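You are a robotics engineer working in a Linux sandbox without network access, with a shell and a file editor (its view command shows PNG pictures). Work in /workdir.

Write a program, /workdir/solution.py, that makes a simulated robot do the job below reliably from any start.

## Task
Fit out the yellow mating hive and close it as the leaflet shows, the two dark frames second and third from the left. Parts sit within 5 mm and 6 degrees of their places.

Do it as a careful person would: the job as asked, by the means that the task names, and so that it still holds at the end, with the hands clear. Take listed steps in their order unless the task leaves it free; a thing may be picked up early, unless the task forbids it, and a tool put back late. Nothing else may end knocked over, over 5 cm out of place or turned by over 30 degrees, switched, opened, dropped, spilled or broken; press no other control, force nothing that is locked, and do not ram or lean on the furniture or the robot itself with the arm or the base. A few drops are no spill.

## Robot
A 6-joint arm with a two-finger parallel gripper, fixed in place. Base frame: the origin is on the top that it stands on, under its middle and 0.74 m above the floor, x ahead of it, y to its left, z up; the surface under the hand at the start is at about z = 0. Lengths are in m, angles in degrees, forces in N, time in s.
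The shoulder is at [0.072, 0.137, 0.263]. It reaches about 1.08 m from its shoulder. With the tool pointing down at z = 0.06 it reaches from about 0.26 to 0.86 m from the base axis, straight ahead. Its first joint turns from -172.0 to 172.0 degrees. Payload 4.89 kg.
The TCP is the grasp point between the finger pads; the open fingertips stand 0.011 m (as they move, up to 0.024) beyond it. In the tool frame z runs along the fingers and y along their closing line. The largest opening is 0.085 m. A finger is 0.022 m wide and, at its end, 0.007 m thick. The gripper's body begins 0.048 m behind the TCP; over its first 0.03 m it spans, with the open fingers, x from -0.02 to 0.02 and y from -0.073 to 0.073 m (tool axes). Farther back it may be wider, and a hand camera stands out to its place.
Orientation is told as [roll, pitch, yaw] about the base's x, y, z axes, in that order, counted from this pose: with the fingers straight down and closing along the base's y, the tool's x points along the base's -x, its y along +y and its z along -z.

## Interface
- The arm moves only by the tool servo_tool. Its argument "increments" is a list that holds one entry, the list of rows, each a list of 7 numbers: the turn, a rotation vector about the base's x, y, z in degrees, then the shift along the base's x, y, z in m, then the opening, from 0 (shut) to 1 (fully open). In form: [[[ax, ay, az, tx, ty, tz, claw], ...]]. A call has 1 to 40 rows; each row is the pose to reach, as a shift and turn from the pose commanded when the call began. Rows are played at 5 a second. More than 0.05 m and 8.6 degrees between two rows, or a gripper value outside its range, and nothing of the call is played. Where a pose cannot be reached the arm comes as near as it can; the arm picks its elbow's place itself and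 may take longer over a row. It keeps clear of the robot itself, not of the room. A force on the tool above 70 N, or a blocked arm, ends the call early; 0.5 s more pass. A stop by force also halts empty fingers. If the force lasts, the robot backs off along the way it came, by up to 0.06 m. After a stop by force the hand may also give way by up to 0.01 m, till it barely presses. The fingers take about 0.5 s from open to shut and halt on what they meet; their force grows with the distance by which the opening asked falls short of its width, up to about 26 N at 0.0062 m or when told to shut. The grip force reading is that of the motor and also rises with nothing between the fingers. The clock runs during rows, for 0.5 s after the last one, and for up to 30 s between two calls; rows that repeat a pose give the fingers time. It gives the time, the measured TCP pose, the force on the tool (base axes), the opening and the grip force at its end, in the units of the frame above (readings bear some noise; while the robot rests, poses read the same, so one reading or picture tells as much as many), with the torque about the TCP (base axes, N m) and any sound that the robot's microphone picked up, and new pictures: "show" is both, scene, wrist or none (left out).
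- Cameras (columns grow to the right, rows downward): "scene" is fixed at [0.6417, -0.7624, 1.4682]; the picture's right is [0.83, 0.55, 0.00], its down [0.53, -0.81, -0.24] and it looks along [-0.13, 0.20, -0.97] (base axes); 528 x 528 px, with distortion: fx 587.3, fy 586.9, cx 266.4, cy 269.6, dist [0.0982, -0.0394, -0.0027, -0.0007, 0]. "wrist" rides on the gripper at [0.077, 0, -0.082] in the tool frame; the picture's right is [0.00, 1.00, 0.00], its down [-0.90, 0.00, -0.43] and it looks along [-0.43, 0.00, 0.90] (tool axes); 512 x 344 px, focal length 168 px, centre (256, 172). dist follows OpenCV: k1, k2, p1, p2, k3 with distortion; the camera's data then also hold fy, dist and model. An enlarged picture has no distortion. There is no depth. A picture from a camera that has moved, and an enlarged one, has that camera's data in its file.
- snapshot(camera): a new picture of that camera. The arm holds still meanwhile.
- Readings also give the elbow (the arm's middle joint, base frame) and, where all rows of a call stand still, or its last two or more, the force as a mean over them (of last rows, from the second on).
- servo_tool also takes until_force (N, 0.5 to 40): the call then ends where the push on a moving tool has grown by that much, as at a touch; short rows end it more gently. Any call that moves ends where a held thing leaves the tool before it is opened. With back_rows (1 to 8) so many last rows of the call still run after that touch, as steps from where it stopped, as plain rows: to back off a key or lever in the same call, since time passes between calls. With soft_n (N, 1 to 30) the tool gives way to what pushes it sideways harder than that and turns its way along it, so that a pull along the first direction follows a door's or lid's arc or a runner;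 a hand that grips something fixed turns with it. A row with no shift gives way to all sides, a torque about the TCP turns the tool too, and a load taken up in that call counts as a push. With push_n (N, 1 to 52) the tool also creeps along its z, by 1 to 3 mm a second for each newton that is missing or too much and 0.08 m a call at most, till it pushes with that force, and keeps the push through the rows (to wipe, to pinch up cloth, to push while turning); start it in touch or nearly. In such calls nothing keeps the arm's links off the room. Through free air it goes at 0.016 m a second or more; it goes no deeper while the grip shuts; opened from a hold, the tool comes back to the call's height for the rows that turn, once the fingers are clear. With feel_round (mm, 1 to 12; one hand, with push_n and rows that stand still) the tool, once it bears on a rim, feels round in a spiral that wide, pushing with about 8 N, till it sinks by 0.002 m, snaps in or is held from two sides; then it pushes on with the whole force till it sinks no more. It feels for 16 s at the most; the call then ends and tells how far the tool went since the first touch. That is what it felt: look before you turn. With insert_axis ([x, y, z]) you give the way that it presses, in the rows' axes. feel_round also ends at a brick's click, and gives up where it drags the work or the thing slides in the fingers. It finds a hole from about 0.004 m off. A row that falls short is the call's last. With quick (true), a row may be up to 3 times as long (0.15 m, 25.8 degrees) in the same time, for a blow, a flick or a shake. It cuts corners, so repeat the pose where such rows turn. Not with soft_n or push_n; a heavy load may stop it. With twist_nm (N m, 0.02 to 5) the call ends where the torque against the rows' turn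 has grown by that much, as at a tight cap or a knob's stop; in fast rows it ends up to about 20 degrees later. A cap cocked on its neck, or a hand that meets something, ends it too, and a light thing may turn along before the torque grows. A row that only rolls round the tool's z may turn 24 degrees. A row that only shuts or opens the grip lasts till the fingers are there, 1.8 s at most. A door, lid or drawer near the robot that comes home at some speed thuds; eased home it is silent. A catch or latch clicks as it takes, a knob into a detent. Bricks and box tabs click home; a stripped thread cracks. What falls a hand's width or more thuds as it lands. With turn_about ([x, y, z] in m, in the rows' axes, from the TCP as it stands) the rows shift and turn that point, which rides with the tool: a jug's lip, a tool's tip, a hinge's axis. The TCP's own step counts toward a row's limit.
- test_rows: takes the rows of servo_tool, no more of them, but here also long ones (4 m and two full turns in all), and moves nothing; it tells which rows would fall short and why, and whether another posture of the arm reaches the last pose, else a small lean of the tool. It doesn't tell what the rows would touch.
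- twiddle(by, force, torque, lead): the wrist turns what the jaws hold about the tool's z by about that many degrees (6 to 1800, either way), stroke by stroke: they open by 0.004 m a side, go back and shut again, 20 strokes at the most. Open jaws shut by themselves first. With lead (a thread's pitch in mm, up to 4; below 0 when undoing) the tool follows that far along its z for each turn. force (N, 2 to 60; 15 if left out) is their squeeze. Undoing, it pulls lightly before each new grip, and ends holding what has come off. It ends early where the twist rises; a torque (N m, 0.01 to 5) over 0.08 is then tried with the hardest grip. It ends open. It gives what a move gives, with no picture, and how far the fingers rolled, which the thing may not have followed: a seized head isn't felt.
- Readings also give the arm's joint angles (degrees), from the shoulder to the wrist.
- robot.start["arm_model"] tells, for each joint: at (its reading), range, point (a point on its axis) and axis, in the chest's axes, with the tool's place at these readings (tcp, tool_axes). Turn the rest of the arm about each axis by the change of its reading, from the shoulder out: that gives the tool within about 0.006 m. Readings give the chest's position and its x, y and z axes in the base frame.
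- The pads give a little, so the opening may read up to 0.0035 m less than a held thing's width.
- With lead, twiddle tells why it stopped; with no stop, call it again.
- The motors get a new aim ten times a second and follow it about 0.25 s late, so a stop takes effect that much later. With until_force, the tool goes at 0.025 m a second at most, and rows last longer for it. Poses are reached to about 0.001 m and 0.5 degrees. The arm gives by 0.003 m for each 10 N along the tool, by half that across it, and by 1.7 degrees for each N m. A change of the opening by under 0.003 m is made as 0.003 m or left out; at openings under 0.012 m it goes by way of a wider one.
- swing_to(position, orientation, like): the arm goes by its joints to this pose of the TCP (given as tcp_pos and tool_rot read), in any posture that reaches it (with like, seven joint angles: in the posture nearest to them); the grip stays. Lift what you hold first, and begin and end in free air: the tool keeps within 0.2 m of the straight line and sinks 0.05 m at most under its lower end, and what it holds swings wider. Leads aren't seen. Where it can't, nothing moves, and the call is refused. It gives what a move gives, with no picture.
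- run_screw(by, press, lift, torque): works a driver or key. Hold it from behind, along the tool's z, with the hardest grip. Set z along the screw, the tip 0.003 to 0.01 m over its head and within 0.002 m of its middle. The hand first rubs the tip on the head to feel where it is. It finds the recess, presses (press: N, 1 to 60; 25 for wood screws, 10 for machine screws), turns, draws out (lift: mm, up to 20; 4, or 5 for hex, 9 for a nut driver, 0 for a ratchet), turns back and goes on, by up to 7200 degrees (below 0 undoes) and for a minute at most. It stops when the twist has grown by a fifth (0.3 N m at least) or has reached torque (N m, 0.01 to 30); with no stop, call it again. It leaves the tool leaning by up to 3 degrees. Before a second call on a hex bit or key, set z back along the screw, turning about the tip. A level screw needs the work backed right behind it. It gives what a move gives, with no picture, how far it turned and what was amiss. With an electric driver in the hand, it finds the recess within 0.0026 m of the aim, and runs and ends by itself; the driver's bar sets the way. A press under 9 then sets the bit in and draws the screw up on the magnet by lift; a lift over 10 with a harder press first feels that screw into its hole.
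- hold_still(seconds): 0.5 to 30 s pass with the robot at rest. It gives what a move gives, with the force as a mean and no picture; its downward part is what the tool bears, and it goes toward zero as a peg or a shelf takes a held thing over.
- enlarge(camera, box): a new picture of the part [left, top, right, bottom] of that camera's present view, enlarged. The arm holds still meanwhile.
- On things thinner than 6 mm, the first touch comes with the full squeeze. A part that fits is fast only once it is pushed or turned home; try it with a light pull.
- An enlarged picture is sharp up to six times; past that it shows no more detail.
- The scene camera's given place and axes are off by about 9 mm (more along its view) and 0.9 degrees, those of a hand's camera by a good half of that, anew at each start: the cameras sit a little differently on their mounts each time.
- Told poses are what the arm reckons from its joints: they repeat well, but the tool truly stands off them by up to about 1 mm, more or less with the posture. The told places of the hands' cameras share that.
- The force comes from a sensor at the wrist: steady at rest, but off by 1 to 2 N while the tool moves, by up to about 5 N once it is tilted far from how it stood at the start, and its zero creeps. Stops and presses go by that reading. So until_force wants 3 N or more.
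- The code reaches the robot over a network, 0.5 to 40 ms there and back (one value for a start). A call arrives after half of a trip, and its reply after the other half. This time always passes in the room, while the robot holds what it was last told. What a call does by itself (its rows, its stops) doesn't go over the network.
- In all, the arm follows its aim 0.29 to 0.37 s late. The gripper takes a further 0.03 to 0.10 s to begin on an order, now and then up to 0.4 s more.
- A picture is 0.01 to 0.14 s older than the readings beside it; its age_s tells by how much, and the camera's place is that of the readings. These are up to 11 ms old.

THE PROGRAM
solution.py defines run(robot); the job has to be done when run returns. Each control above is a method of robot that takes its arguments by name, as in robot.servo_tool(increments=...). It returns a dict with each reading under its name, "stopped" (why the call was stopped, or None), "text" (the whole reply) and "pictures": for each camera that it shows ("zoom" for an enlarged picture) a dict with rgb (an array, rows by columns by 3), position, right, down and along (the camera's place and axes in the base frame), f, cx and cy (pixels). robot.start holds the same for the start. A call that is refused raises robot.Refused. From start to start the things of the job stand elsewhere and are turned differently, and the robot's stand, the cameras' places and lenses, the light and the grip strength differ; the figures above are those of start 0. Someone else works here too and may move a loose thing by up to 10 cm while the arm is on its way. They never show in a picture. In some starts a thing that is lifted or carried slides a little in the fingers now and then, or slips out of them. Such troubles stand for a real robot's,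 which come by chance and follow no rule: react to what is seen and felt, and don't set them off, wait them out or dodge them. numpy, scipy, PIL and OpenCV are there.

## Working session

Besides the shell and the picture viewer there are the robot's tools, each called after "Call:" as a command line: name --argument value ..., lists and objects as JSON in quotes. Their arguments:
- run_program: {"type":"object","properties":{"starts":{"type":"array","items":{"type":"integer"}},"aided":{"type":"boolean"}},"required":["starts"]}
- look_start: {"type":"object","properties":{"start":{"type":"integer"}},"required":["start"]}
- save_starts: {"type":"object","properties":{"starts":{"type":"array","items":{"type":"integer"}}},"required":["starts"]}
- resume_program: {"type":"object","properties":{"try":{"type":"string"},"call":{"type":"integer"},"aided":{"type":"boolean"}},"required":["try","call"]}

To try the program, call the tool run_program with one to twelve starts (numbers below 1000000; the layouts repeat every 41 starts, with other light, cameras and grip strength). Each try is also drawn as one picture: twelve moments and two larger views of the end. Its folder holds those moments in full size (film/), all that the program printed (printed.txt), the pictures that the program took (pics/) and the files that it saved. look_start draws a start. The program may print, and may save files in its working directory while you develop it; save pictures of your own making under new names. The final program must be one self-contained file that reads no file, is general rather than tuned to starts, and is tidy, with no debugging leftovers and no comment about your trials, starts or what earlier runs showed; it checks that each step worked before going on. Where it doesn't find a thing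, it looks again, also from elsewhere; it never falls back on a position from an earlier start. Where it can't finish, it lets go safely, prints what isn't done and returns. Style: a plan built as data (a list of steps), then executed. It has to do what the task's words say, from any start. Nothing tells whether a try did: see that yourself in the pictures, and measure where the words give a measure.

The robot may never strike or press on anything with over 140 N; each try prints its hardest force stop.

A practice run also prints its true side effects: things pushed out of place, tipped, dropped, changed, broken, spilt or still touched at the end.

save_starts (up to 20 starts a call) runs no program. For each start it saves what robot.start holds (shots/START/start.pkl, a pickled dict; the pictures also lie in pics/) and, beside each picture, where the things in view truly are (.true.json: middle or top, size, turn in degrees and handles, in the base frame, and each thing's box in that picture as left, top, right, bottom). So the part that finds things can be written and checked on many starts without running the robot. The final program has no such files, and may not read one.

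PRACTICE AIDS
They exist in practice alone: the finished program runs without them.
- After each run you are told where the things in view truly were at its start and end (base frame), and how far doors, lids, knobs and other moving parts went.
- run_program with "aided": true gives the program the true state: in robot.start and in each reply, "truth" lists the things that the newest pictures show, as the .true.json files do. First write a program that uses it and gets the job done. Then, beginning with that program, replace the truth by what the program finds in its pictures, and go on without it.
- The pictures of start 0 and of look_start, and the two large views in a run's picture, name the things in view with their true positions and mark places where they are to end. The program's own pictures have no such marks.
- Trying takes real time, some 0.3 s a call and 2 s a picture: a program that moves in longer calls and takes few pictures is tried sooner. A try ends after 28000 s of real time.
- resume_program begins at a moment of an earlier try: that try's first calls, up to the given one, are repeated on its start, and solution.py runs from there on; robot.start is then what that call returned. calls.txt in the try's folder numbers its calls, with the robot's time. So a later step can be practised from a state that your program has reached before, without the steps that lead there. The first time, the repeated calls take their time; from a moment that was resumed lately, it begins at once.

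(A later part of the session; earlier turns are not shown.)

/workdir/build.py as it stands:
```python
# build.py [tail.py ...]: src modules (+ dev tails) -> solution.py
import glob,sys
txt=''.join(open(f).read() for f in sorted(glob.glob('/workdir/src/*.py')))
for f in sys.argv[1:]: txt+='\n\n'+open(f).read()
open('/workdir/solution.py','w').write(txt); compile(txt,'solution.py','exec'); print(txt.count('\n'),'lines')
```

```bash
cd /workdir && cat src/k_choose.py
```

```text
# ---------------------------------------------------------------- choosing grips and places

STAND_OFF, LET_GO, DROP_COST = 0.065, 0.0045, 300
Transfer = namedtuple("Transfer", "cost grip opening rise spot drop")


class Spot(namedtuple("Spot", "base pose way fall cant", defaults=(0, 0))):
    """A place for a part in the frame of the `base` thing, or on the table.

    `way` leads there, in mm from it. To make room for the hand, the part may be let go `fall` mm above
    its place, or go in canted about y and right itself when it is let go.
    """

    @property
    def frame(self):
        return np.eye(4) if self.base is None else self.base.pose

    @property
    def goal(self):
        return self.frame @ self.pose

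    def poses(self, drop=0.0):
        """The poses that the part is carried through."""
        foot = shift(*self.pose[:3, 3])
        canted = foot @ turn("y", self.cant) @ inverse(foot) @ self.pose
        return [self.frame @ shift(*np.multiply(offset, MM)) @ canted for offset in (*self.way, (0, 0, drop / MM))]


def at(x, y, z, yaw=0):
    return shift(x * MM, y * MM, z * MM) @ turn("z", yaw)


def tightness(clearance):
    return 0.5 * max(0.0, 0.007 / clearance - 1) if clearance > 0.0008 else np.inf


def slant_cost(tool):
    return (angle_between(tool[:3, 2], -UP) / 40) ** 1.5


def points_down(pose, grip):
    return pose[2, :3] @ grip.pose[:3, 2] < -0.05


def backed_off(tool):
    return [tool @ shift(z=-distance) for distance in (0, 0.008, 0.02, 0.04, STAND_OFF)]


def hand_gap(room, opening, tools):
    return min(room.gap_to(hand(opening), tool, 0.007) for tool in tools)


def within_reach(bench, room, tools):
    joints = [joints_for(tool) for tool in tools]
    return (all(angles is not None for angles in joints) and np.ptp(joints, axis=0).max() < 90
            and all(room.gap_to_arm(angles, [(hand(0.04), np.eye(4))]) > 0.002 for angles in joints)
            and room.lets_turn(bench.arm.joints[0], joints[0][0]))


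def fits_round(shape, grip, opening):
    """Whether the fingers, this far open, get to their place without touching the part."""
    return all(gap(hand(opening), tool, shape, np.eye(4), 0.002) > 0.0007 for tool in backed_off(grip.pose)[:4])


def pick_cost(bench, room, shape, pose, grip, rise):
    """What it costs to take a part with this grip, and how far to open for it."""
    tool = pose @ grip.pose
    lifted = [shift(z=rise * share) @ tool for share in (0, 0.3, 1)]
    if not (within_reach(bench, room, [tool, backed_off(tool)[-1], lifted[-1]])
            and fits_round(shape, grip, grip.width + 0.003)):
        return np.inf, None
    shut = hand_gap(room, grip.width, lifted)
    options = []
    for play in (0.012, 0.007, 0.004, 0.0025) if shut > 0.0008 else ():
        opening = grip.width + 2 * play
        if fits_round(shape, grip, opening):
            options.append((tightness(min(shut, hand_gap(room, opening, backed_off(tool)))) + tightness(play), opening))
            if options[-1][0] == 0:
                break
    return min(options, default=(np.inf, None))


def place_cost(bench, room, grip, spot):
    """What it costs to set a part down with this grip, and how far above its place to let go."""
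    tools = [pose @ grip.pose for pose in spot.poses()]
    if not within_reach(bench, room, [tools[-1], tools[0], backed_off(tools[-1])[-1]]):
        return np.inf, None
    options = []
    for drop in MM * np.arange(0, spot.fall + 1, 2):
        if options and min(options)[0] < DROP_COST * drop:
            break
        tools = [pose @ grip.pose for pose in spot.poses(drop)]
        way = [*tools, *(shift(z=height) @ tools[-1] for height in (0.01, 0.025))]
        clearance = min(hand_gap(room, grip.width, way),
                        hand_gap(room, grip.width + LET_GO, backed_off(tools[-1])) + 0.002)
        options.append((tightness(clearance) + DROP_COST * drop, drop))
    return min(options)


def best_transfer(bench, thing, pose, spots, without=(), limit=12.0):
    """The cheapest way to carry a thing from a pose to one of the spots with one grip, or None."""
    room = Room(bench.bodies(thing, *without))
    rise = next((rise for rise in (0.03, 0.06) if thing.name not in HANGING
                 and room.gap_to(thing.shape, shift(z=rise) @ pose) > 0.012), 0.11)
    spots = [spot._replace(pose=twin) for spot in spots for twin in thing.twins(spot.pose)]
    spots = [(spot, spot.goal) for spot in spots]
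    options = []
    for number, grip in enumerate(thing.kind.grips):
        start = joints_for(pose @ grip.pose) if points_down(pose, grip) else None
        for spot, goal in spots if start is not None else ():
            tool = goal @ grip.pose
            end = joints_for(tool) if points_down(goal, grip) else None
            if end is not None:
                cost = grip.cost + slant_cost(pose @ grip.pose) + slant_cost(tool) + np.abs(end - start).max() / 500
                cost += sum(angle_between(pose[:3, :3] @ grip.pose[:3, 2], way) < 6 for way in thing.tried_grips)
                options.append((cost + max(abs(start[5]), abs(end[5]), 140) / 30 - 140 / 30, number, spot))
    best, picks = None, {}
    for cost, number, spot in sorted(options, key=lambda option: option[0]):
        grip = thing.kind.grips[number]
        if cost > limit:
            break
        if number not in picks:
            picks[number] = pick_cost(bench, room, thing.shape, pose, grip, rise)
        if cost + picks[number][0] < limit:
            placing, drop = place_cost(bench, room, grip, spot)
            if cost + picks[number][0] + placing < limit:
                best = Transfer(cost + picks[number][0] + placing, grip, picks[number][1], rise, spot, drop)
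                limit = 0.8 * best.cost - 0.1
    return best


def ground_heights(bodies, points):
    """The height of what lies topmost at each of the points (x, y)."""
    sky = np.column_stack([points, np.ones(len(points))])
    depths = [shape.cast(apply(inverse(pose), sky), np.tile(-pose[2, :3], (len(sky), 1)))[0] for shape, pose in bodies]
    return np.maximum(0, 1 - np.min(depths, axis=0))


def on_table(bodies, points):
    """Which of the points (x, y) are surely over the table, as they lie among the things that stand on it."""
    return Delaunay(np.vstack([apply(pose, shape.corners)[:, :2] for shape, pose in bodies])).find_simplex(points) >= 0


def free_spots(bench, thing, attitudes=UPRIGHT, count=4):
    """Places on the table or a board with room all round, the roomiest and handiest first."""
    bodies = bench.bodies(thing)
    grid = np.mgrid[-0.2:1.1:0.02, -0.8:0.8:0.02].transpose(1, 2, 0)
    heights = ground_heights(bodies + FIXTURES, grid.reshape(-1, 2)).reshape(grid.shape[:2])
    heights[~on_table(bodies, grid)] = 1
    stances = [resting(thing.shape, attitude) for attitude in attitudes]
    footprint = max(np.linalg.norm(apply(stance, thing.shape.corners)[:, :2], axis=1).max() for stance in stances)
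    flat = sum(0.02 * distance_transform_edt(np.abs(heights - level) < 0.004) for level in (0.0, 0.008))
    room = 0.02 * distance_transform_edt(heights < 0.012)
    score = np.where(flat > footprint + 0.015, np.minimum(room - footprint, 0.08), -1)
    score = score - 0.1 * np.abs(np.linalg.norm(grid - HUB[:2], axis=2) - 0.55)
    yaws = range(0, 360 // thing.kind.turns if attitudes is UPRIGHT else 360, 45)
    spots = []
    for _ in range(count):
        i, j = np.unravel_index(score.argmax(), score.shape)
        if score[i, j] > -0.5:
            spots += [Spot(None, shift(*grid[i, j], heights[i, j]) @ turn("z", yaw) @ stance, [(0, 0, 25)], 2)
                      for stance in stances for yaw in yaws]
        score[max(0, i - 4):i + 5, max(0, j - 4):j + 5] = -1
    return spots


def rack_spots(bench, thing):
    """Places where a frame, held aslant by a lug, is let go just over the rack's rails, so that it swings upright."""
    rack = bench.first("frame rack")
    room, spots = Room(bench.bodies(thing, rack)), []
    for tilt, notch, side in itertools.product((36, 24), RACK_NOTCHES, (0, 180)):
        poses = (rack.pose @ at(notch, 0, RAIL_Z + 22, side) @ at(aside, 0, 0) @ turn("y", tilt)
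                 @ shift(*-thing.shape.cores[0]) for aside in (0, 10, 20))
        clear = (pose for pose in poses if room.gap_to(thing.shape, pose) > 0.004)
        spots += [Spot(None, pose, [100 * pose[:3, 2]], 12) for pose in itertools.islice(clear, 1)]
    return spots


def rests(bench, thing):
    """Places to set a part down at, in order to take it with another grip."""
    if thing.name in HANGING:
        room = Room(bench.bodies(thing, bench.first("frame rack")))
        homes = [other.home @ shift(*other.shape.cores[0] - thing.shape.cores[0]) for other in bench.things
                 if other.name in HANGING and other.home is not None]
        return ([Spot(None, home, [(0, 0, 100)], 6) for home in homes if room.gap_to(thing.shape, home) > 0.004]
                + rack_spots(bench, thing))
    if thing.shape is SLIDE:
        hooked_on_walls = [Spot(bench.hive, at(75, y, SPACER_Z - 34.3, yaw), [(0, away, 46), (0, 0, 12)])
                           for y, yaw, away in ((68.4, 0, 4), (-68.4, 180, -4), (46.1, 180, -4), (-46.1, 0, 4))]
        return hooked_on_walls + free_spots(bench, thing, thing.kind.lying[:1], 2)
    return free_spots(bench, thing)


def can_be_gripped(bench, room, thing, pose):
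    """Whether a thing in this pose can be taken from above."""
    return any(pick_cost(bench, room, thing.shape, pose, grip, 0.11)[0] < 2
               for grip in thing.kind.grips if slant_cost(pose @ grip.pose) < 1)


def drag_way(bench, thing):
    """Where to press the shut fingers on a fallen part, and the shift that draws it into the open; or None."""
    if angle_between(thing.pose[:3, 2], UP) < 30 or lowest(thing.shape, thing.pose) > 0.02:
        return None
    bodies, middle = bench.bodies(thing), thing.middle[:2]
    room, outline = Room(bodies), apply(thing.pose, thing.shape.wire)[:, :2]
    tall = KDTree(np.vstack([wire[wire[:, 2] > 0.03, :2] for wire in room.wires]))
    least = min(0.002, room.gap_to(thing.shape, thing.pose, table=False)) - 0.003

    def merit(step):
        cramped = max(0, 0.36 - np.linalg.norm(middle + step - HUB[:2]))
        return min(tall.query(outline + step)[0].min(), 0.06) - 0.1 * np.linalg.norm(step) - 0.3 * cramped

    def slides(step):
        return all(room.gap_to(thing.shape, shift(*share * step) @ thing.pose, table=False) > least
                   for share in np.linspace(0.1, 1, 10))

    steps = np.array([apply(turn("z", azimuth), (length, 0, 0))[:2]
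                      for azimuth in range(0, 360, 15) for length in (0.025, 0.05, 0.08, 0.12, 0.16)])
    steps = sorted(filter(slides, steps[on_table(bodies, middle + steps)]), key=merit, reverse=True)
    freeing = (step for step in steps if can_be_gripped(bench, room, thing, shift(*step) @ thing.pose))
    for step in itertools.chain(freeing, (step for step in steps if merit(step) > merit(0 * step) + 0.005)):
        point = middle + 0.2 * thing.shape.radius * unit(step)
        top = np.append(point, ground_heights([(thing.shape, thing.pose)], [point]))
        for lean, across in itertools.product((0, -20, 20), range(0, 180, 20)):
            for tool, _, _ in grips(top / MM, across, 0, (0,), (lean,)):
                tools = backed_off(tool)[::-2] + [shift(*share * step) @ tool for share in np.linspace(0, 1, 7)]
                if within_reach(bench, room, tools[::3]) and hand_gap(room, 0, tools) > 0.003:
                    return tool, shift(*step)
    return None


def next_transfer(bench, thing, spot):
    """What to carry next, and how, to get the thing to the spot.

    That is the thing itself, straight there or by way of a rest; else what blocks it; else the thing to an open place.
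    The transfer is None if the thing has to be dragged first.
    """
    best = best_transfer(bench, thing, thing.pose, [spot])
    cost = best.cost if best else 20
    for rest in rests(bench, thing) if cost > 7 else ():
        second = best_transfer(bench, thing, rest.goal, [spot], limit=min(10, cost - 2))
        first = second and best_transfer(bench, thing, thing.pose, [rest], limit=min(12, cost - second.cost - 1))
        if first:
            best, cost = first, first.cost + second.cost
            if cost < 9:
                break
    if best or (thing.name in HANGING and not can_be_gripped(bench, Room(bench.bodies(thing)), thing, thing.pose)
                and drag_way(bench, thing)):
        return thing, best
    places = np.array([thing.middle, spot.goal[:3, 3]])

    def apart(other, pose):
        return np.linalg.norm(apply(pose, other.shape.middle) - places, axis=1).min()

    loose = [other for other in bench.loose() if other is not thing]
    nearest = sorted(loose, key=lambda other: other.shape.distance(apply(inverse(other.pose), places)).min())[:3]
    for count, other in enumerate(nearest, 1):
        if best_transfer(bench, thing, thing.pose, [spot, *rests(bench, thing)[:8]], nearest[:count]):
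            elsewhere = [rest for rest in rests(bench, other) if other.error(rest.goal)[0] > 0.04
                         and apart(other, rest.goal) > apart(other, other.pose) + 0.035]
            aside = best_transfer(bench, other, other.pose, elsewhere)
            if aside:
                return other, aside
    for attitudes in (thing.kind.lying, (thing.pose,)):
        best = best_transfer(bench, thing, thing.pose, free_spots(bench, thing, attitudes, 2))
        if best:
            break
    return thing, best
```

```bash
cd /workdir && cmp solution.py tmp/solution_073.py && python build.py exp/log.py
```

```text
2250 lines
```

Call:
run_program --starts '[20749,9641,36]' --aided true

```text
start 20749: the program ran to its end; ended at 1060 s after 413 calls; force stops 0; side effects: none; picture: runs/075_start20749/film.png
truly, at the start (base frame, m): mating hive body middle [0.514, -0.021, 0.059], turned 48.0 degrees; pale wax frame middle [0.227, -0.328, 0.06], turned 45.0 degrees; dark comb frame middle [0.353, -0.199, 0.06], turned 45.0 degrees; dark comb frame middle [0.259, -0.296, 0.06], turned 45.0 degrees; pale wax frame middle [0.322, -0.231, 0.06], turned 45.0 degrees; pale wax frame middle [0.385, -0.167, 0.06], turned 45.0 degrees; bee candy block middle [0.665, 0.219, 0.053], turned -159.0 degrees; bee candy block middle [0.791, 0.132, 0.053], turned -122.0 degrees; entrance slide middle [0.714, 0.275, 0.013], turned 87.0 degrees; hive feeder middle [0.712, 0.077, 0.056], turned 155.0 degrees; queen excluder middle [0.29, -0.263, 0.057], turned 45.0 degrees; crown board middle [0.879, 0.076, 0.019], turned 45.0 degrees; queen cage middle [0.799, 0.233, 0.037], turned -180.0 degrees; feed hole cork middle [0.747, 0.396, 0.011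], turned 171.0 degrees; hive roof middle [0.425, -0.388, 0.039], turned -144.0 degrees; blue t-shirt middle [0.553, 0.587, 0.037], its own corners (two of the hem, then the upper outer ends) [[0.595, 0.607, 0.005], [0.559, 0.565, 0.005], [0.496, 0.504, 0.005], [0.548, 0.656, 0.005]], the middle of its top edge [0.53, 0.567, 0.061], 19% lying open
truly, at the end (base frame, m): mating hive body middle [0.515, -0.019, 0.059], turned 48.0 degrees; entrance slide middle [0.535, -0.085, 0.038], turned 48.0 degrees; hive roof middle [0.501, -0.005, 0.131], turned -132.0 degrees
Trying again: the fingers missed the crown board.
ALL DONE
calls 413 pics 141 robot s 1060 real s 1908

start 9641: the program ran to its end; ended at 982 s after 387 calls; force stops 0; side effects: none; picture: runs/075_start9641/film.png
truly, at the start (base frame, m): mating hive body middle [0.57, 0.033, 0.059], turned 42.0 degrees; pale wax frame middle [0.249, -0.29, 0.06], turned 48.0 degrees; dark comb frame middle [0.369, -0.156, 0.06], turned 48.0 degrees; dark comb frame middle [0.279, -0.256, 0.06], turned 48.0 degrees; pale wax frame middle [0.339, -0.19, 0.06], turned 48.0 degrees; pale wax frame middle [0.399, -0.123, 0.06], turned 48.0 degrees; bee candy block middle [0.786, 0.166, 0.053], turned 76.0 degrees; bee candy block middle [0.848, 0.285, 0.053], turned -16.0 degrees; entrance slide middle [0.875, 0.239, 0.025], turned -102.0 degrees; hive feeder middle [0.707, 0.163, 0.056], turned 45.0 degrees; queen excluder middle [0.309, -0.223, 0.057], turned 48.0 degrees; crown board middle [0.824, 0.029, 0.019], turned 52.0 degrees; queen cage middle [0.759, 0.104, 0.037], turned -31.0 degrees; feed hole cork middle [0.731, 0.314, 0.011], turned -104.0 degrees; hive roof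 middle [0.43, -0.382, 0.038], turned 43.0 degrees; frame board middle [0.39, -0.267, 0.049], turned 48.0 degrees
truly, at the end (base frame, m): mating hive body middle [0.573, 0.035, 0.059], turned 42.0 degrees; entrance slide middle [0.587, -0.032, 0.038], turned 42.0 degrees; hive roof middle [0.562, 0.049, 0.131], turned 42.0 degrees
Trying again: the hand met something on its way to the entrance slide.
ALL DONE
calls 387 pics 139 robot s 982 real s 1844

start 36: the program ran to its end; ended at 1 s after 1 calls; force stops 0; side effects: none; picture: runs/075_start36/film.png
truly, at the start (base frame, m): mating hive body middle [0.567, 0.02, 0.059], turned 149.0 degrees; pale wax frame middle [0.245, -0.296, 0.06], turned 42.0 degrees; dark comb frame middle [0.378, -0.174, 0.06], turned 42.0 degrees; dark comb frame middle [0.278, -0.266, 0.06], turned 42.0 degrees; pale wax frame middle [0.345, -0.205, 0.06], turned 42.0 degrees; pale wax frame middle [0.411, -0.144, 0.06], turned 42.0 degrees; bee candy block middle [0.688, 0.201, 0.053], turned -152.0 degrees; bee candy block middle [0.833, 0.171, 0.053], turned -9.0 degrees; entrance slide middle [0.871, 0.229, 0.032], turned 41.0 degrees; hive feeder middle [0.736, 0.134, 0.056], turned -34.0 degrees; queen excluder middle [0.312, -0.235, 0.057], turned 42.0 degrees; crown board middle [0.91, 0.117, 0.019], turned 41.0 degrees; queen cage middle [0.794, 0.347, 0.037], turned 26.0 degrees; feed hole cork middle [0.89, 0.306, 0.019], turned 125.0 degrees; hive roof middle [0.446, -0.35, 0.039], turned 42.0 degrees; frame board middle [0.389, -0.287, 0.049], turned 42.0 degrees
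truly, at the end (base frame, m): mating hive body middle [0.567, 0.02, 0.059], turned 149.0 degrees; pale wax frame middle [0.245, -0.296, 0.06], turned 42.0 degrees; dark comb frame middle [0.378, -0.174, 0.06], turned 42.0 degrees; dark comb frame middle [0.278, -0.266, 0.06], turned 42.0 degrees; pale wax frame middle [0.345, -0.205, 0.06], turned 42.0 degrees; pale wax frame middle [0.411, -0.144, 0.06], turned 42.0 degrees; bee candy block middle [0.688, 0.201, 0.053], turned -152.0 degrees; bee candy block middle [0.833, 0.171, 0.053], turned -9.0 degrees; entrance slide middle [0.871, 0.229, 0.032], turned 41.0 degrees; hive feeder middle [0.736, 0.134, 0.056], turned -34.0 degrees; queen excluder middle [0.312, -0.235, 0.057], turned 42.0 degrees; crown board middle [0.91, 0.117, 0.019], turned 41.0 degrees; queen cage middle [0.794, 0.347, 0.037], turned 26.0 degrees; feed hole cork middle [0.89, 0.306, 0.019], turned 125.0 degrees; hive roof middle [0.446, -0.35, 0.039], turned 42.0 degrees; frame board middle [0.389, -0.287, 0.049], turned 42.0 degrees
Stopped: the arm's shoulder stands behind the post and cannot turn past it. Not done: bring the arm to its working posture; find the hive and its parts; make room for the arm; take stock; put the entrance slide in its guides; stand the feeder at the right end; put a candy block in the feeder's front half; put a candy block in the feeder's back half; see that the feeder has kept its place; hang the excluder beside the feeder; hang a dark frame second from the left; hang a dark frame third from the left; hang a pale frame first from the left; hang a pale frame fourth from the left; hang a pale frame fifth from the left; lay the crown board on, its big hole over the feeder; put the cork in the big hole; hang the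 queen cage in the small hole; put the roof on; see that the roof lies flat.
calls 1 pics 0 robot s 1 real s 2
```

```bash
cd /workdir && cp tmp/solution_073.py solution.py; for r in 075_start20749 075_start9641; do echo == $r; grep sits_well runs/$r/log.txt | sed 's/  */ /g' | cut -d' ' -f5- ; done; cat postures.py; cat exp/probe36.py; grep -n "def get_ready" -A42 src/*.py | cut -d- -f3- | head -80
```

```text
== 075_start20749
sits_well entrance slide True q [0.95] off [1.6] 0.0 err[1.5 -0.1 0.8] dyaw -0.1 tilt 0.2/3.0
sits_well feeder True q [0.79] off [0.4] 0.2 err[1.1 1.4 0.1] dyaw -0.4 tilt 0.1/0.0
sits_well candy block True q [1.06] off [1.7] 0.1 err[-0.2 -0.2 -0.2] dyaw 0.5 tilt 0.1/0.0
sits_well candy block True q [1.08] off [1.8] 0.7 err[-0.3 0.6 -0.1] dyaw 0.8 tilt 0.1/0.0
sits_well excluder True q [1.48] off [1.2] 0.1 err[1.3 0.8 -0.1] dyaw -0.1 tilt 0.1/0.0
sits_well dark frame True q [1.21] off [0.6] 0.2 err[0.9 -0.7 -0.2] dyaw -0.5 tilt 0.1/0.0
sits_well dark frame True q [1.42] off [0.4] 0.2 err[0.9 -0.5 -0.2] dyaw 0.0 tilt 0.1/0.0
sits_well pale frame True q [1.53] off [0.5] 0.0 err[0.6 0.3 -0.2] dyaw -0.2 tilt 0.2/0.0
sits_well pale frame True q [1.46] off [0.7] 0.0 err[0.5 0.2 -0.2] dyaw -0.3 tilt 0.1/0.0
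sits_well pale frame True q [1.38] off [0.4] 0.0 err[1.0 0.3 0.0] dyaw -0.2 tilt 0.2/0.0
sits_well crown board True q [1.08] off [0.2] 0.1 err[1.0 0.1 -0.1] dyaw -0.4 tilt 0.1/0.0
sits_well cork True q [0.65] off [1.0] 0.1 err[0.6 0.6 -0.1] dyaw 0.0 tilt 0.0/0.0
sits_well queen cage True q [1.29] off [0.5] 0.0 err[1.1 -0.2 -0.3] dyaw 0.0 tilt 0.1/0.0
sits_well roof True q [1.19] off [1.5] 0.1 err[1.0 -0.1 -1.1] dyaw -0.1 tilt 0.1/0.0
== 075_start9641
sits_well entrance slide True q [0.90] off [1.6] 0.2 err[1.5 0.6 0.9] dyaw -0.0 tilt 0.0/3.0
sits_well feeder True q [1.19] off [0.4] 0.5 err[0.2 1.2 -0.1] dyaw 0.3 tilt 0.0/0.0
sits_well candy block True q [1.03] off [1.9] 0.3 err[-0.4 0.2 -0.5] dyaw 0.5 tilt 0.0/0.0
sits_well candy block True q [0.89] off [1.3] 0.6 err[0.1 0.4 -0.4] dyaw 0.5 tilt 0.1/0.0
sits_well excluder True q [1.55] off [0.1] 0.2 err[0.6 0.6 -0.3] dyaw -0.1 tilt 0.1/0.0
sits_well dark frame True q [1.38] off [0.8] 0.3 err[0.5 0.3 -0.4] dyaw -0.2 tilt 0.0/0.0
sits_well dark frame True q [1.37] off [1.0] 0.0 err[0.6 -0.1 -0.3] dyaw 0.1 tilt 0.1/0.0
sits_well pale frame True q [1.60] off [0.3] 0.0 err[0.8 0.3 -0.3] dyaw 0.1 tilt 0.1/0.0
sits_well pale frame True q [1.36] off [0.6] 0.0 err[0.6 0.8 -0.2] dyaw 0.1 tilt 0.1/0.0
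sits_well pale frame True q [1.52] off [0.5] 0.2 err[0.1 0.6 -0.1] dyaw -0.1 tilt 0.1/0.0
sits_well crown board True q [0.93] off [0.3] 0.0 err[0.8 -0.1 -0.1] dyaw 0.1 tilt 0.1/0.0
sits_well cork True q [0.67] off [0.1] 0.0 err[-0.4 0.7 1.2] dyaw 0.0 tilt 0.1/0.0
sits_well queen cage True q [1.21] off [0.5] 0.0 err[-0.2 1.4 -0.4] dyaw 0.0 tilt 0.1/0.0
sits_well roof True q [1.14] off [0.8] 0.3 err[-0.4 0.6 -0.9] dyaw 0.4 tilt 0.1/0.0
import pickle,glob,sys
n=0
for f in sorted(glob.glob('shots/*/start.pkl'),key=lambda s:int(s.split('/')[1])):
    s=pickle.load(open(f,'rb')); k=int(f.split('/')[1]); j=s['joint angles']; n+=1
    odd = j[5]<0 or abs(j[0])>90
    if odd or (len(sys.argv)>1 and k%41==int(sys.argv[1])):
        print('ODD' if odd else '   ',k,k%41, s['tcp_pos'], s['tool_rot'], j)
print(n)


def run(robot):
    arm = Arm(robot)

    def go(joints, like=True):
        pose = tool_pose(joints)
        orientation = Rotation.from_matrix((pose @ DOWN)[:3, :3]).as_euler("xyz", degrees=True)
        try:
            extra = dict(like=np.insert(joints, 2, 0).tolist()) if like else {}
            reply = robot.swing_to(position=pose[:3, 3].tolist(), orientation=orientation.tolist(), **extra)
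            arm.note(reply)
            print("go", np.round(joints), "->", arm.joints, reply["stopped"])
            return not reply["stopped"]
        except robot.Refused as r:
            print("go", np.round(joints), "REFUSED", r)
            return False

    def test(via, goal):
        rows = []
        Q = np.vstack([np.linspace(arm.joints, via, 11)[1:], np.linspace(via, goal, 31)[1:]])
        for q in Q:
            p = tool_pose(q)
            rows.append([*rotation_between(arm.pose, p), *(p - arm.pose)[:3, 3], 1.0])
        text = robot.test_rows(increments=[np.array(rows).tolist()])["text"]
        import re
        m = re.search(r"\(row (\d+): ([^;]*)", text)
        print("test", via, goal[0], (Q[int(m[1]) - 1].round(), m[2]) if m else text)

    W = [arm.joints.copy(), [168, -55, 45, -10, 90, 120], [168, -25, 20, 85, 140, 90], [168, -14, 20, 96, 140, 90]]
    for a, b in zip(W, W[1:]):
        for j in np.linspace(a, b, 4)[1:]:
            if not go(j):
                return
    for lift in (-5, 0, 5, 15, 30):
        via = [168, lift, 20, 110 + lift, 140, 90]
        test(via, [138, *via[1:]])
        test(via, [198, *via[1:]])
    for base in (120, 90, 40, 0, -60, -160):
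        for lift in (-14, 0):
            go([base, lift, 20, 110 + lift, 140, 90])
src/j_find.py:202:def get_ready(bench):
    """Raise the hand, and bring the arm to the posture that joints_for plans with."""
    arm = bench.arm
    arm.face_table()
    ready = arm.pose.copy()
    ready[:3, 3] = apply(shift(*HUB) @ turn("z", arm.joints[0]), (0.42, SIDE_STEP, 0.21))
    arm.move(ready, 0.15)
    if arm.joints[4] < 0:
        arm.change_posture(joints_for(ready))


def survey(bench):
    """Look over the table from high up. The base stays still, as its shoulder might sweep the leaflet."""
    for stations in (((0.40, 0.6), (0.58, 0.45)), ((0.5, 0.55), (0.3, 0.5))):
        for order, station in zip((1, -1), stations):
            bench.wide_views += [bench.overlook(*station, np.array(target)) for target in TABLE_QUARTERS[::order]]
        spot_things(bench)
        if bench.hive.pose is not None and bench.leaflet.pose is not None:
            return
    if bench.hive.pose is None:
        locate(bench, bench.hive)


def spot_things(bench):
    """Find in the wide views what shows in them; the frames are left for a closer look."""
    bench.camera.balance(bench.wide_views)
    calibrate(bench)
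    for thing in bench.things:
        if thing.pose is None and thing.name not in ("dark frame", "pale frame"):
            spot_in_table(bench, thing, bench.wide_views)
        if thing is bench.hive and thing.pose is not None:
            calibrate(bench, bench.wide_views)


def take_stock(bench):
    """Look closely at the hive and at both boards."""
    views = bench.look_at(bench.hive.corners(0.02), 4, [bench.hive])
    if not recognise(bench, bench.hive, views):
        views = locate(bench, bench.hive, 4)
    bench.camera.balance(views + bench.wide_views)
    calibrate(bench, views + bench.wide_views[::2])
    if bench.first("excluder").pose is None:
        find_rack(bench, locate(bench, bench.first("excluder")) + bench.wide_views)
```

```bash
cd /workdir && cat src/g_arm.py; ls runs | grep -E "start36$"; ls shots | wc -l
```

```text
# ---------------------------------------------------------------- the arm

HUB = np.array([0.06, 0.0, 0.263])
UPPER_ARM, FOREARM, SIDE_STEP, WRIST_STEP, TOOL_LENGTH = 0.425, 0.392, 0.134, 0.1, 0.242
JOINT_LIMITS = np.array([(-165, 165), (-28, 105), (16, 158), (-55, 260), (20, 160), (-170, 170)]).T
POST_TURN = -95  # beyond this turn of the base, the arm comes near the post on its stand
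POST_STOP = 139  # at this turn of the base, the post is in the way of the shoulder itself
FELL_SHORT = "out of reach"
DOWN = turn("y", 180)
CAMERA_IN_TOOL = shift(0.077, 0, -0.082) @ turn("y", -25.5) @ turn("z", 90)


def arm_frames(joints):
    """The frames of the shoulder, elbow, wrist, wrist centre and tool."""
    shoulder = shift(*HUB) @ turn("z", joints[0])
    elbow = shoulder @ turn("y", joints[1]) @ shift(z=UPPER_ARM)
    wrist = elbow @ turn("y", joints[2]) @ shift(z=FOREARM) @ turn("y", -joints[3])
    centre = wrist @ shift(WRIST_STEP, SIDE_STEP)
    tool = centre @ turn("x", 90 - joints[4]) @ turn("z", -joints[5]) @ DOWN @ shift(z=TOOL_LENGTH)
    return shoulder, elbow, wrist, centre, tool


def tool_pose(joints):
    return arm_frames(joints)[-1]


def joints_for(tool):
    """The joint angles that give this pose of the tool, or None."""
    centre = tool[:3, 3] - TOOL_LENGTH * tool[:3, 2] - HUB
    radius = np.hypot(*centre[:2])
    if radius < SIDE_STEP + 0.05:
        return None
    base = heading(centre) - np.degrees(np.arcsin(SIDE_STEP / radius))
    axes = turn("z", -base) @ tool @ DOWN
    pitch, lean, roll = np.arctan2(axes[0, 2], axes[2, 2]), -np.arcsin(axes[1, 2]), np.arctan2(axes[1, 0], axes[1, 1])
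    out = np.sqrt(radius ** 2 - SIDE_STEP ** 2) - WRIST_STEP * np.cos(pitch)
    up = centre[2] + WRIST_STEP * np.sin(pitch)
    bend = np.arccos(np.clip((out ** 2 + up ** 2 - UPPER_ARM ** 2 - FOREARM ** 2) / (2 * UPPER_ARM * FOREARM), -1, 1))
    lift = np.arctan2(out, up) - np.arctan2(FOREARM * np.sin(bend), UPPER_ARM + FOREARM * np.cos(bend))
    joints = np.array([base, *np.degrees([lift, bend, lift + bend - pitch, np.pi / 2 - lean, -roll])])
    return joints if ((joints > JOINT_LIMITS[0]) & (joints < JOINT_LIMITS[1])).all() else None


def limbs(joints):
    """The arm as capsules (end, end, radius): shoulder, upper arm, elbow, forearm (two) and wrist (three)."""
    shoulder, elbow, wrist, centre, tool = arm_frames(joints)
    forearm = elbow @ turn("y", joints[2])
    ends = [(shoulder, (0, 0.06, 0), shoulder, (0, 0.158, 0), 0.064),
            (shoulder, (0, 0.138, 0), elbow, (0, 0.138, 0), 0.062),
            (elbow, (0, 0.138, 0), elbow, (0, 0.007, 0), 0.082),
            (elbow, (0, 0.007, 0), wrist, (0, 0.007, 0), 0.05),
            (forearm, (0, 0.007, FOREARM - 0.1), forearm, (0, 0.007, FOREARM - 0.035), 0.074),
            (wrist, (0, -0.035, 0), wrist, (0, 0.15, 0), 0.048),
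            (centre, (-0.12, 0, 0), centre, (0.02, 0, 0), 0.05),
            (tool, (0, 0, -0.27), tool, (0, 0, -0.17), 0.05)]
    return [(apply(a, at_a), apply(b, at_b), radius) for a, at_a, b, at_b, radius in ends]


def upright(joints):
    """Joint angles with the same turn of base and wrist, and the hand high over the table."""
    return np.array([joints[0], 0, 80, 80, 90, joints[5]])


def raised(joints, carried, height):
    """Joint angles at which the hand and its load are at least that high: straight up, where the arm reaches."""
    tool = tool_pose(joints)
    lack = max(0.0, height - min(lowest(shape, tool @ pose) for shape, pose in carried))
    above = joints_for(shift(z=lack) @ tool)
    if above is not None and np.abs(above - joints).max() < 60:
        return above
    return joints - np.array([0, 1, 0, 1, 0, 0]) * np.degrees(lack / np.hypot(*(tool[:2, 3] - HUB[:2])))


def climb(joints, carried, height):
    return [joints] + [raised(joints, carried, level) for level in np.arange(height, 0, -0.04)[::-1]]


def capsule_gap(points, start, end, radius):
    run = end - start
    along = np.clip((points - start) @ run / (run @ run), 0, 1)
    return np.sqrt(((points - start - along[:, None] * run) ** 2).sum(1).min()) - radius


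class Room:
    """The (shape, pose) bodies that are to be kept clear of, with the table and the robot's stand."""

    ENOUGH = 0.03

    def __init__(self, bodies):
        self.bodies, self.sweeps = list(bodies) + FIXTURES, {}
        self.wires = [apply(pose, shape.wire) for shape, pose in self.bodies]
        self.lows, self.highs = (np.array([end(wire, axis=0) for wire in self.wires]) for end in (np.min, np.max))

    def near(self, points, reach):
        return np.flatnonzero(((points.min(0) - reach < self.highs) & (points.max(0) + reach > self.lows)).all(1))

    def gap_to(self, shape, pose, enough=ENOUGH, table=True):
        corners = apply(pose, shape.corners)
        gaps = [gap(shape, pose, *self.bodies[i], enough) for i in self.near(corners, enough)]
        return min(gaps + [enough] + [corners[:, 2].min()] * table)

    def gap_to_arm(self, joints, carried=()):
        """The clearance of the limbs beyond the shoulder from the bodies, each other and what the wrist carries."""
        tool, capsules = tool_pose(joints), limbs(joints)
        least = min(self.ENOUGH, capsule_gap(np.linspace(*capsules[-2][:2], 8), *capsules[1]) - 0.057)
        for number, (start, end, radius) in enumerate(capsules[1:]):
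            wires = [self.wires[i] for i in self.near(np.array([start, end]), radius + self.ENOUGH)
                     if number > 0 or self.bodies[i][0] is not STAND]
            wires += [apply(tool @ pose, shape.wire[::3]) for shape, pose in carried if number in (0, 2)]
            gaps = [capsule_gap(wire, start, end, radius) for wire in wires]
            least = min(least, min(start[2], end[2]) - radius, *gaps)
        return least

    def gap_to_shoulder(self, base):
        if base not in self.sweeps:
            shoulder = limbs([base, 0, 90, 90, 90, 0])[0]
            self.sweeps[base] = min([self.ENOUGH] + [capsule_gap(wire, *shoulder) for wire in self.wires[:-1]])
        return self.sweeps[base]

    def lets_turn(self, start, goal):
        """Whether the base can turn from one angle to the other without its shoulder sweeping anything."""
        least = min(-0.007, self.gap_to_shoulder(round(start)) - 0.0005)
        bases = np.linspace(start, goal, int(abs(goal - start) / 4) + 2)
        return all(self.gap_to_shoulder(round(base)) > least for base in bases)

    def clearance(self, joints, carried):
        """The clearance of the whole robot; that of the big limbs counts threefold."""
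        tool = tool_pose(joints)
        return min(3 * self.gap_to_arm(joints, carried), *(self.gap_to(shape, tool @ pose) for shape, pose in carried))

    def route(self, start, goal, carried):
        """Joint angles to pass through on a free way from start to goal, or None. Long ways pass over the parts."""
        short = np.linalg.norm((tool_pose(start) - tool_pose(goal))[:3, 3]) < 0.06
        halves = [[climb(end, carried, height) for end in (start, goal)]
                  for height in (0.0, 0.125, 0.15, 0.19, 0.24, 0.31) if height or short]
        halves += [[climb(end, carried, height) + [upright(end)] for end in (start, goal)] for height in (0.0, 0.15)]
        if min(start[0], goal[0]) < POST_TURN:
            halves += [[half + [[max(half[-1][0], POST_TURN), *half[-1][1:]]] for half in pair] for pair in halves]
        ways = [up + down[::-1] for up, down in halves]
        at_ends = min(self.clearance(end, carried) for end in (start, goal))
        for margin in (min(0.02, at_ends - 0.003), min(0.008, at_ends - 0.005)):
            for way in ways if self.lets_turn(start[0], goal[0]) else ():
                legs = [np.linspace(a, b, int(np.ceil(np.abs(b - a).max() / 3)) + 1)[1:]
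                        for a, b in itertools.pairwise(np.array(way))]
                steps = np.vstack([start, *legs])
                if all(self.clearance(joints, carried) > margin for joints in steps):
                    return steps
        return None


class Arm:
    """Moves the robot and keeps its latest readings."""

    def __init__(self, robot):
        self.robot, self.opening = robot, FULL_OPENING
        self.note(robot.start)

    def call(self, control, **arguments):
        try:
            return getattr(self.robot, control)(**arguments)
        except self.robot.Refused as refusal:
            raise Trouble(f"the robot refused a call ({refusal})") from refusal

    def note(self, reply):
        self.reply, self.width = reply, reply["grip_width"]
        self.pose = shift(*reply["tcp_pos"])
        self.pose[:3, :3] = Rotation.from_euler("xyz", reply["tool_rot"], degrees=True).as_matrix() @ DOWN[:3, :3]
        self.joints = np.delete(reply["joint angles"], 2)
        return reply.get("stopped")

    def play(self, poses, **guards):
        """Pass through the poses, one a row. Tells why the robot stopped on the way, if it did."""
        origin, rows = self.pose, []
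        for number, pose in enumerate(poses, 1):
            rows.append([*rotation_between(origin, pose), *(pose - origin)[:3, 3], self.opening / FULL_OPENING])
            if len(rows) == 40 or np.linalg.norm(rows[-1][:3]) > 150 or number == len(poses):
                stopped = self.note(self.call("servo_tool", increments=[np.array(rows).tolist()], **guards))
                if stopped:
                    return stopped
                if FELL_SHORT in self.reply["text"] and np.linalg.norm((self.pose - pose)[:3, 3]) > 0.003:
                    return FELL_SHORT
                origin, rows = pose, []
        return None

    def follow(self, poses, speed, **guards):
        """Go along a chain of poses, easing in and out."""
        poses = [self.pose] + list(poses)
        lengths = [max(np.linalg.norm((b - a)[:3, 3]), np.linalg.norm(rotation_between(a, b)) / 200, 1e-6)
                   for a, b in zip(poses, poses[1:])]
        marks = np.concatenate([[0], np.cumsum(lengths)])
        count = int(marks[-1] / (speed * 0.2)) + (3 if speed > 0.03 else 1)
        paces = np.minimum(np.minimum(np.arange(1, count + 1), np.arange(count, 0, -1)), 3 if speed > 0.03 else 1)
        at = np.minimum(marks[-1] * np.cumsum(paces) / paces.sum(), marks[-1])
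        rows = np.tile(np.eye(4), (count, 1, 1))
        rows[:, :3, :3] = Slerp(marks, Rotation.from_matrix(np.array(poses)[:, :3, :3]))(at).as_matrix()
        rows[:, :3, 3] = np.column_stack([np.interp(at, marks, np.array(poses)[:, axis, 3]) for axis in range(3)])
        return self.play([*rows, rows[-1]], **guards)

    def move(self, pose, speed=0.08, **guards):
        return self.follow([pose], speed, **guards)

    def swing(self, steps, speed=0.17):
        """Pass through these joint angles. Tells whether the arm reached them all."""
        stopped = self.follow([tool_pose(joints) for joints in steps[1:]] or [self.pose], speed)
        if stopped not in (None, FELL_SHORT):
            raise Trouble(f"the arm was stopped on its way ({stopped})")
        return not stopped

    def set_fingers(self, opening):
        self.opening = float(np.clip(opening, 0, FULL_OPENING))
        return self.play([self.pose] * 3)

    def change_posture(self, goal):
        """Go to these joint angles in short swings, which unlike rows can pass from one posture to another."""
        for joints in np.linspace(self.joints, goal, 6)[1:]:
            pose = tool_pose(joints)
            orientation = Rotation.from_matrix((pose @ DOWN)[:3, :3]).as_euler("xyz", degrees=True)
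            if self.note(self.call("swing_to", position=pose[:3, 3].tolist(), orientation=orientation.tolist(),
                                   like=np.insert(joints, 2, 0).tolist())):
                break
        if np.abs(self.joints - goal).max() > 10:
            raise Trouble("the arm did not come into its working posture")

    def face_table(self):
        """If the arm reaches over backwards, stand it up and turn its base round. The tool keeps its orientation."""
        base, lift, bend, tip, lean, roll = self.joints
        if base > POST_STOP:
            raise Trouble("the arm's shoulder stands behind the post and cannot turn past it")
        if abs(base) > 90:
            forward = np.clip(base, -85, 85)
            for to_base, to_lift, to_bend in ((base, -45, 50), (forward, -45, 50), (forward, 0, 80)):
                to_tip = tip + to_lift - lift + to_bend - bend
                self.change_posture([to_base, to_lift, to_bend, to_tip, lean, roll + to_base - base])
045_start36
052_start36
053_start36
055_start36
075_start36
188
```

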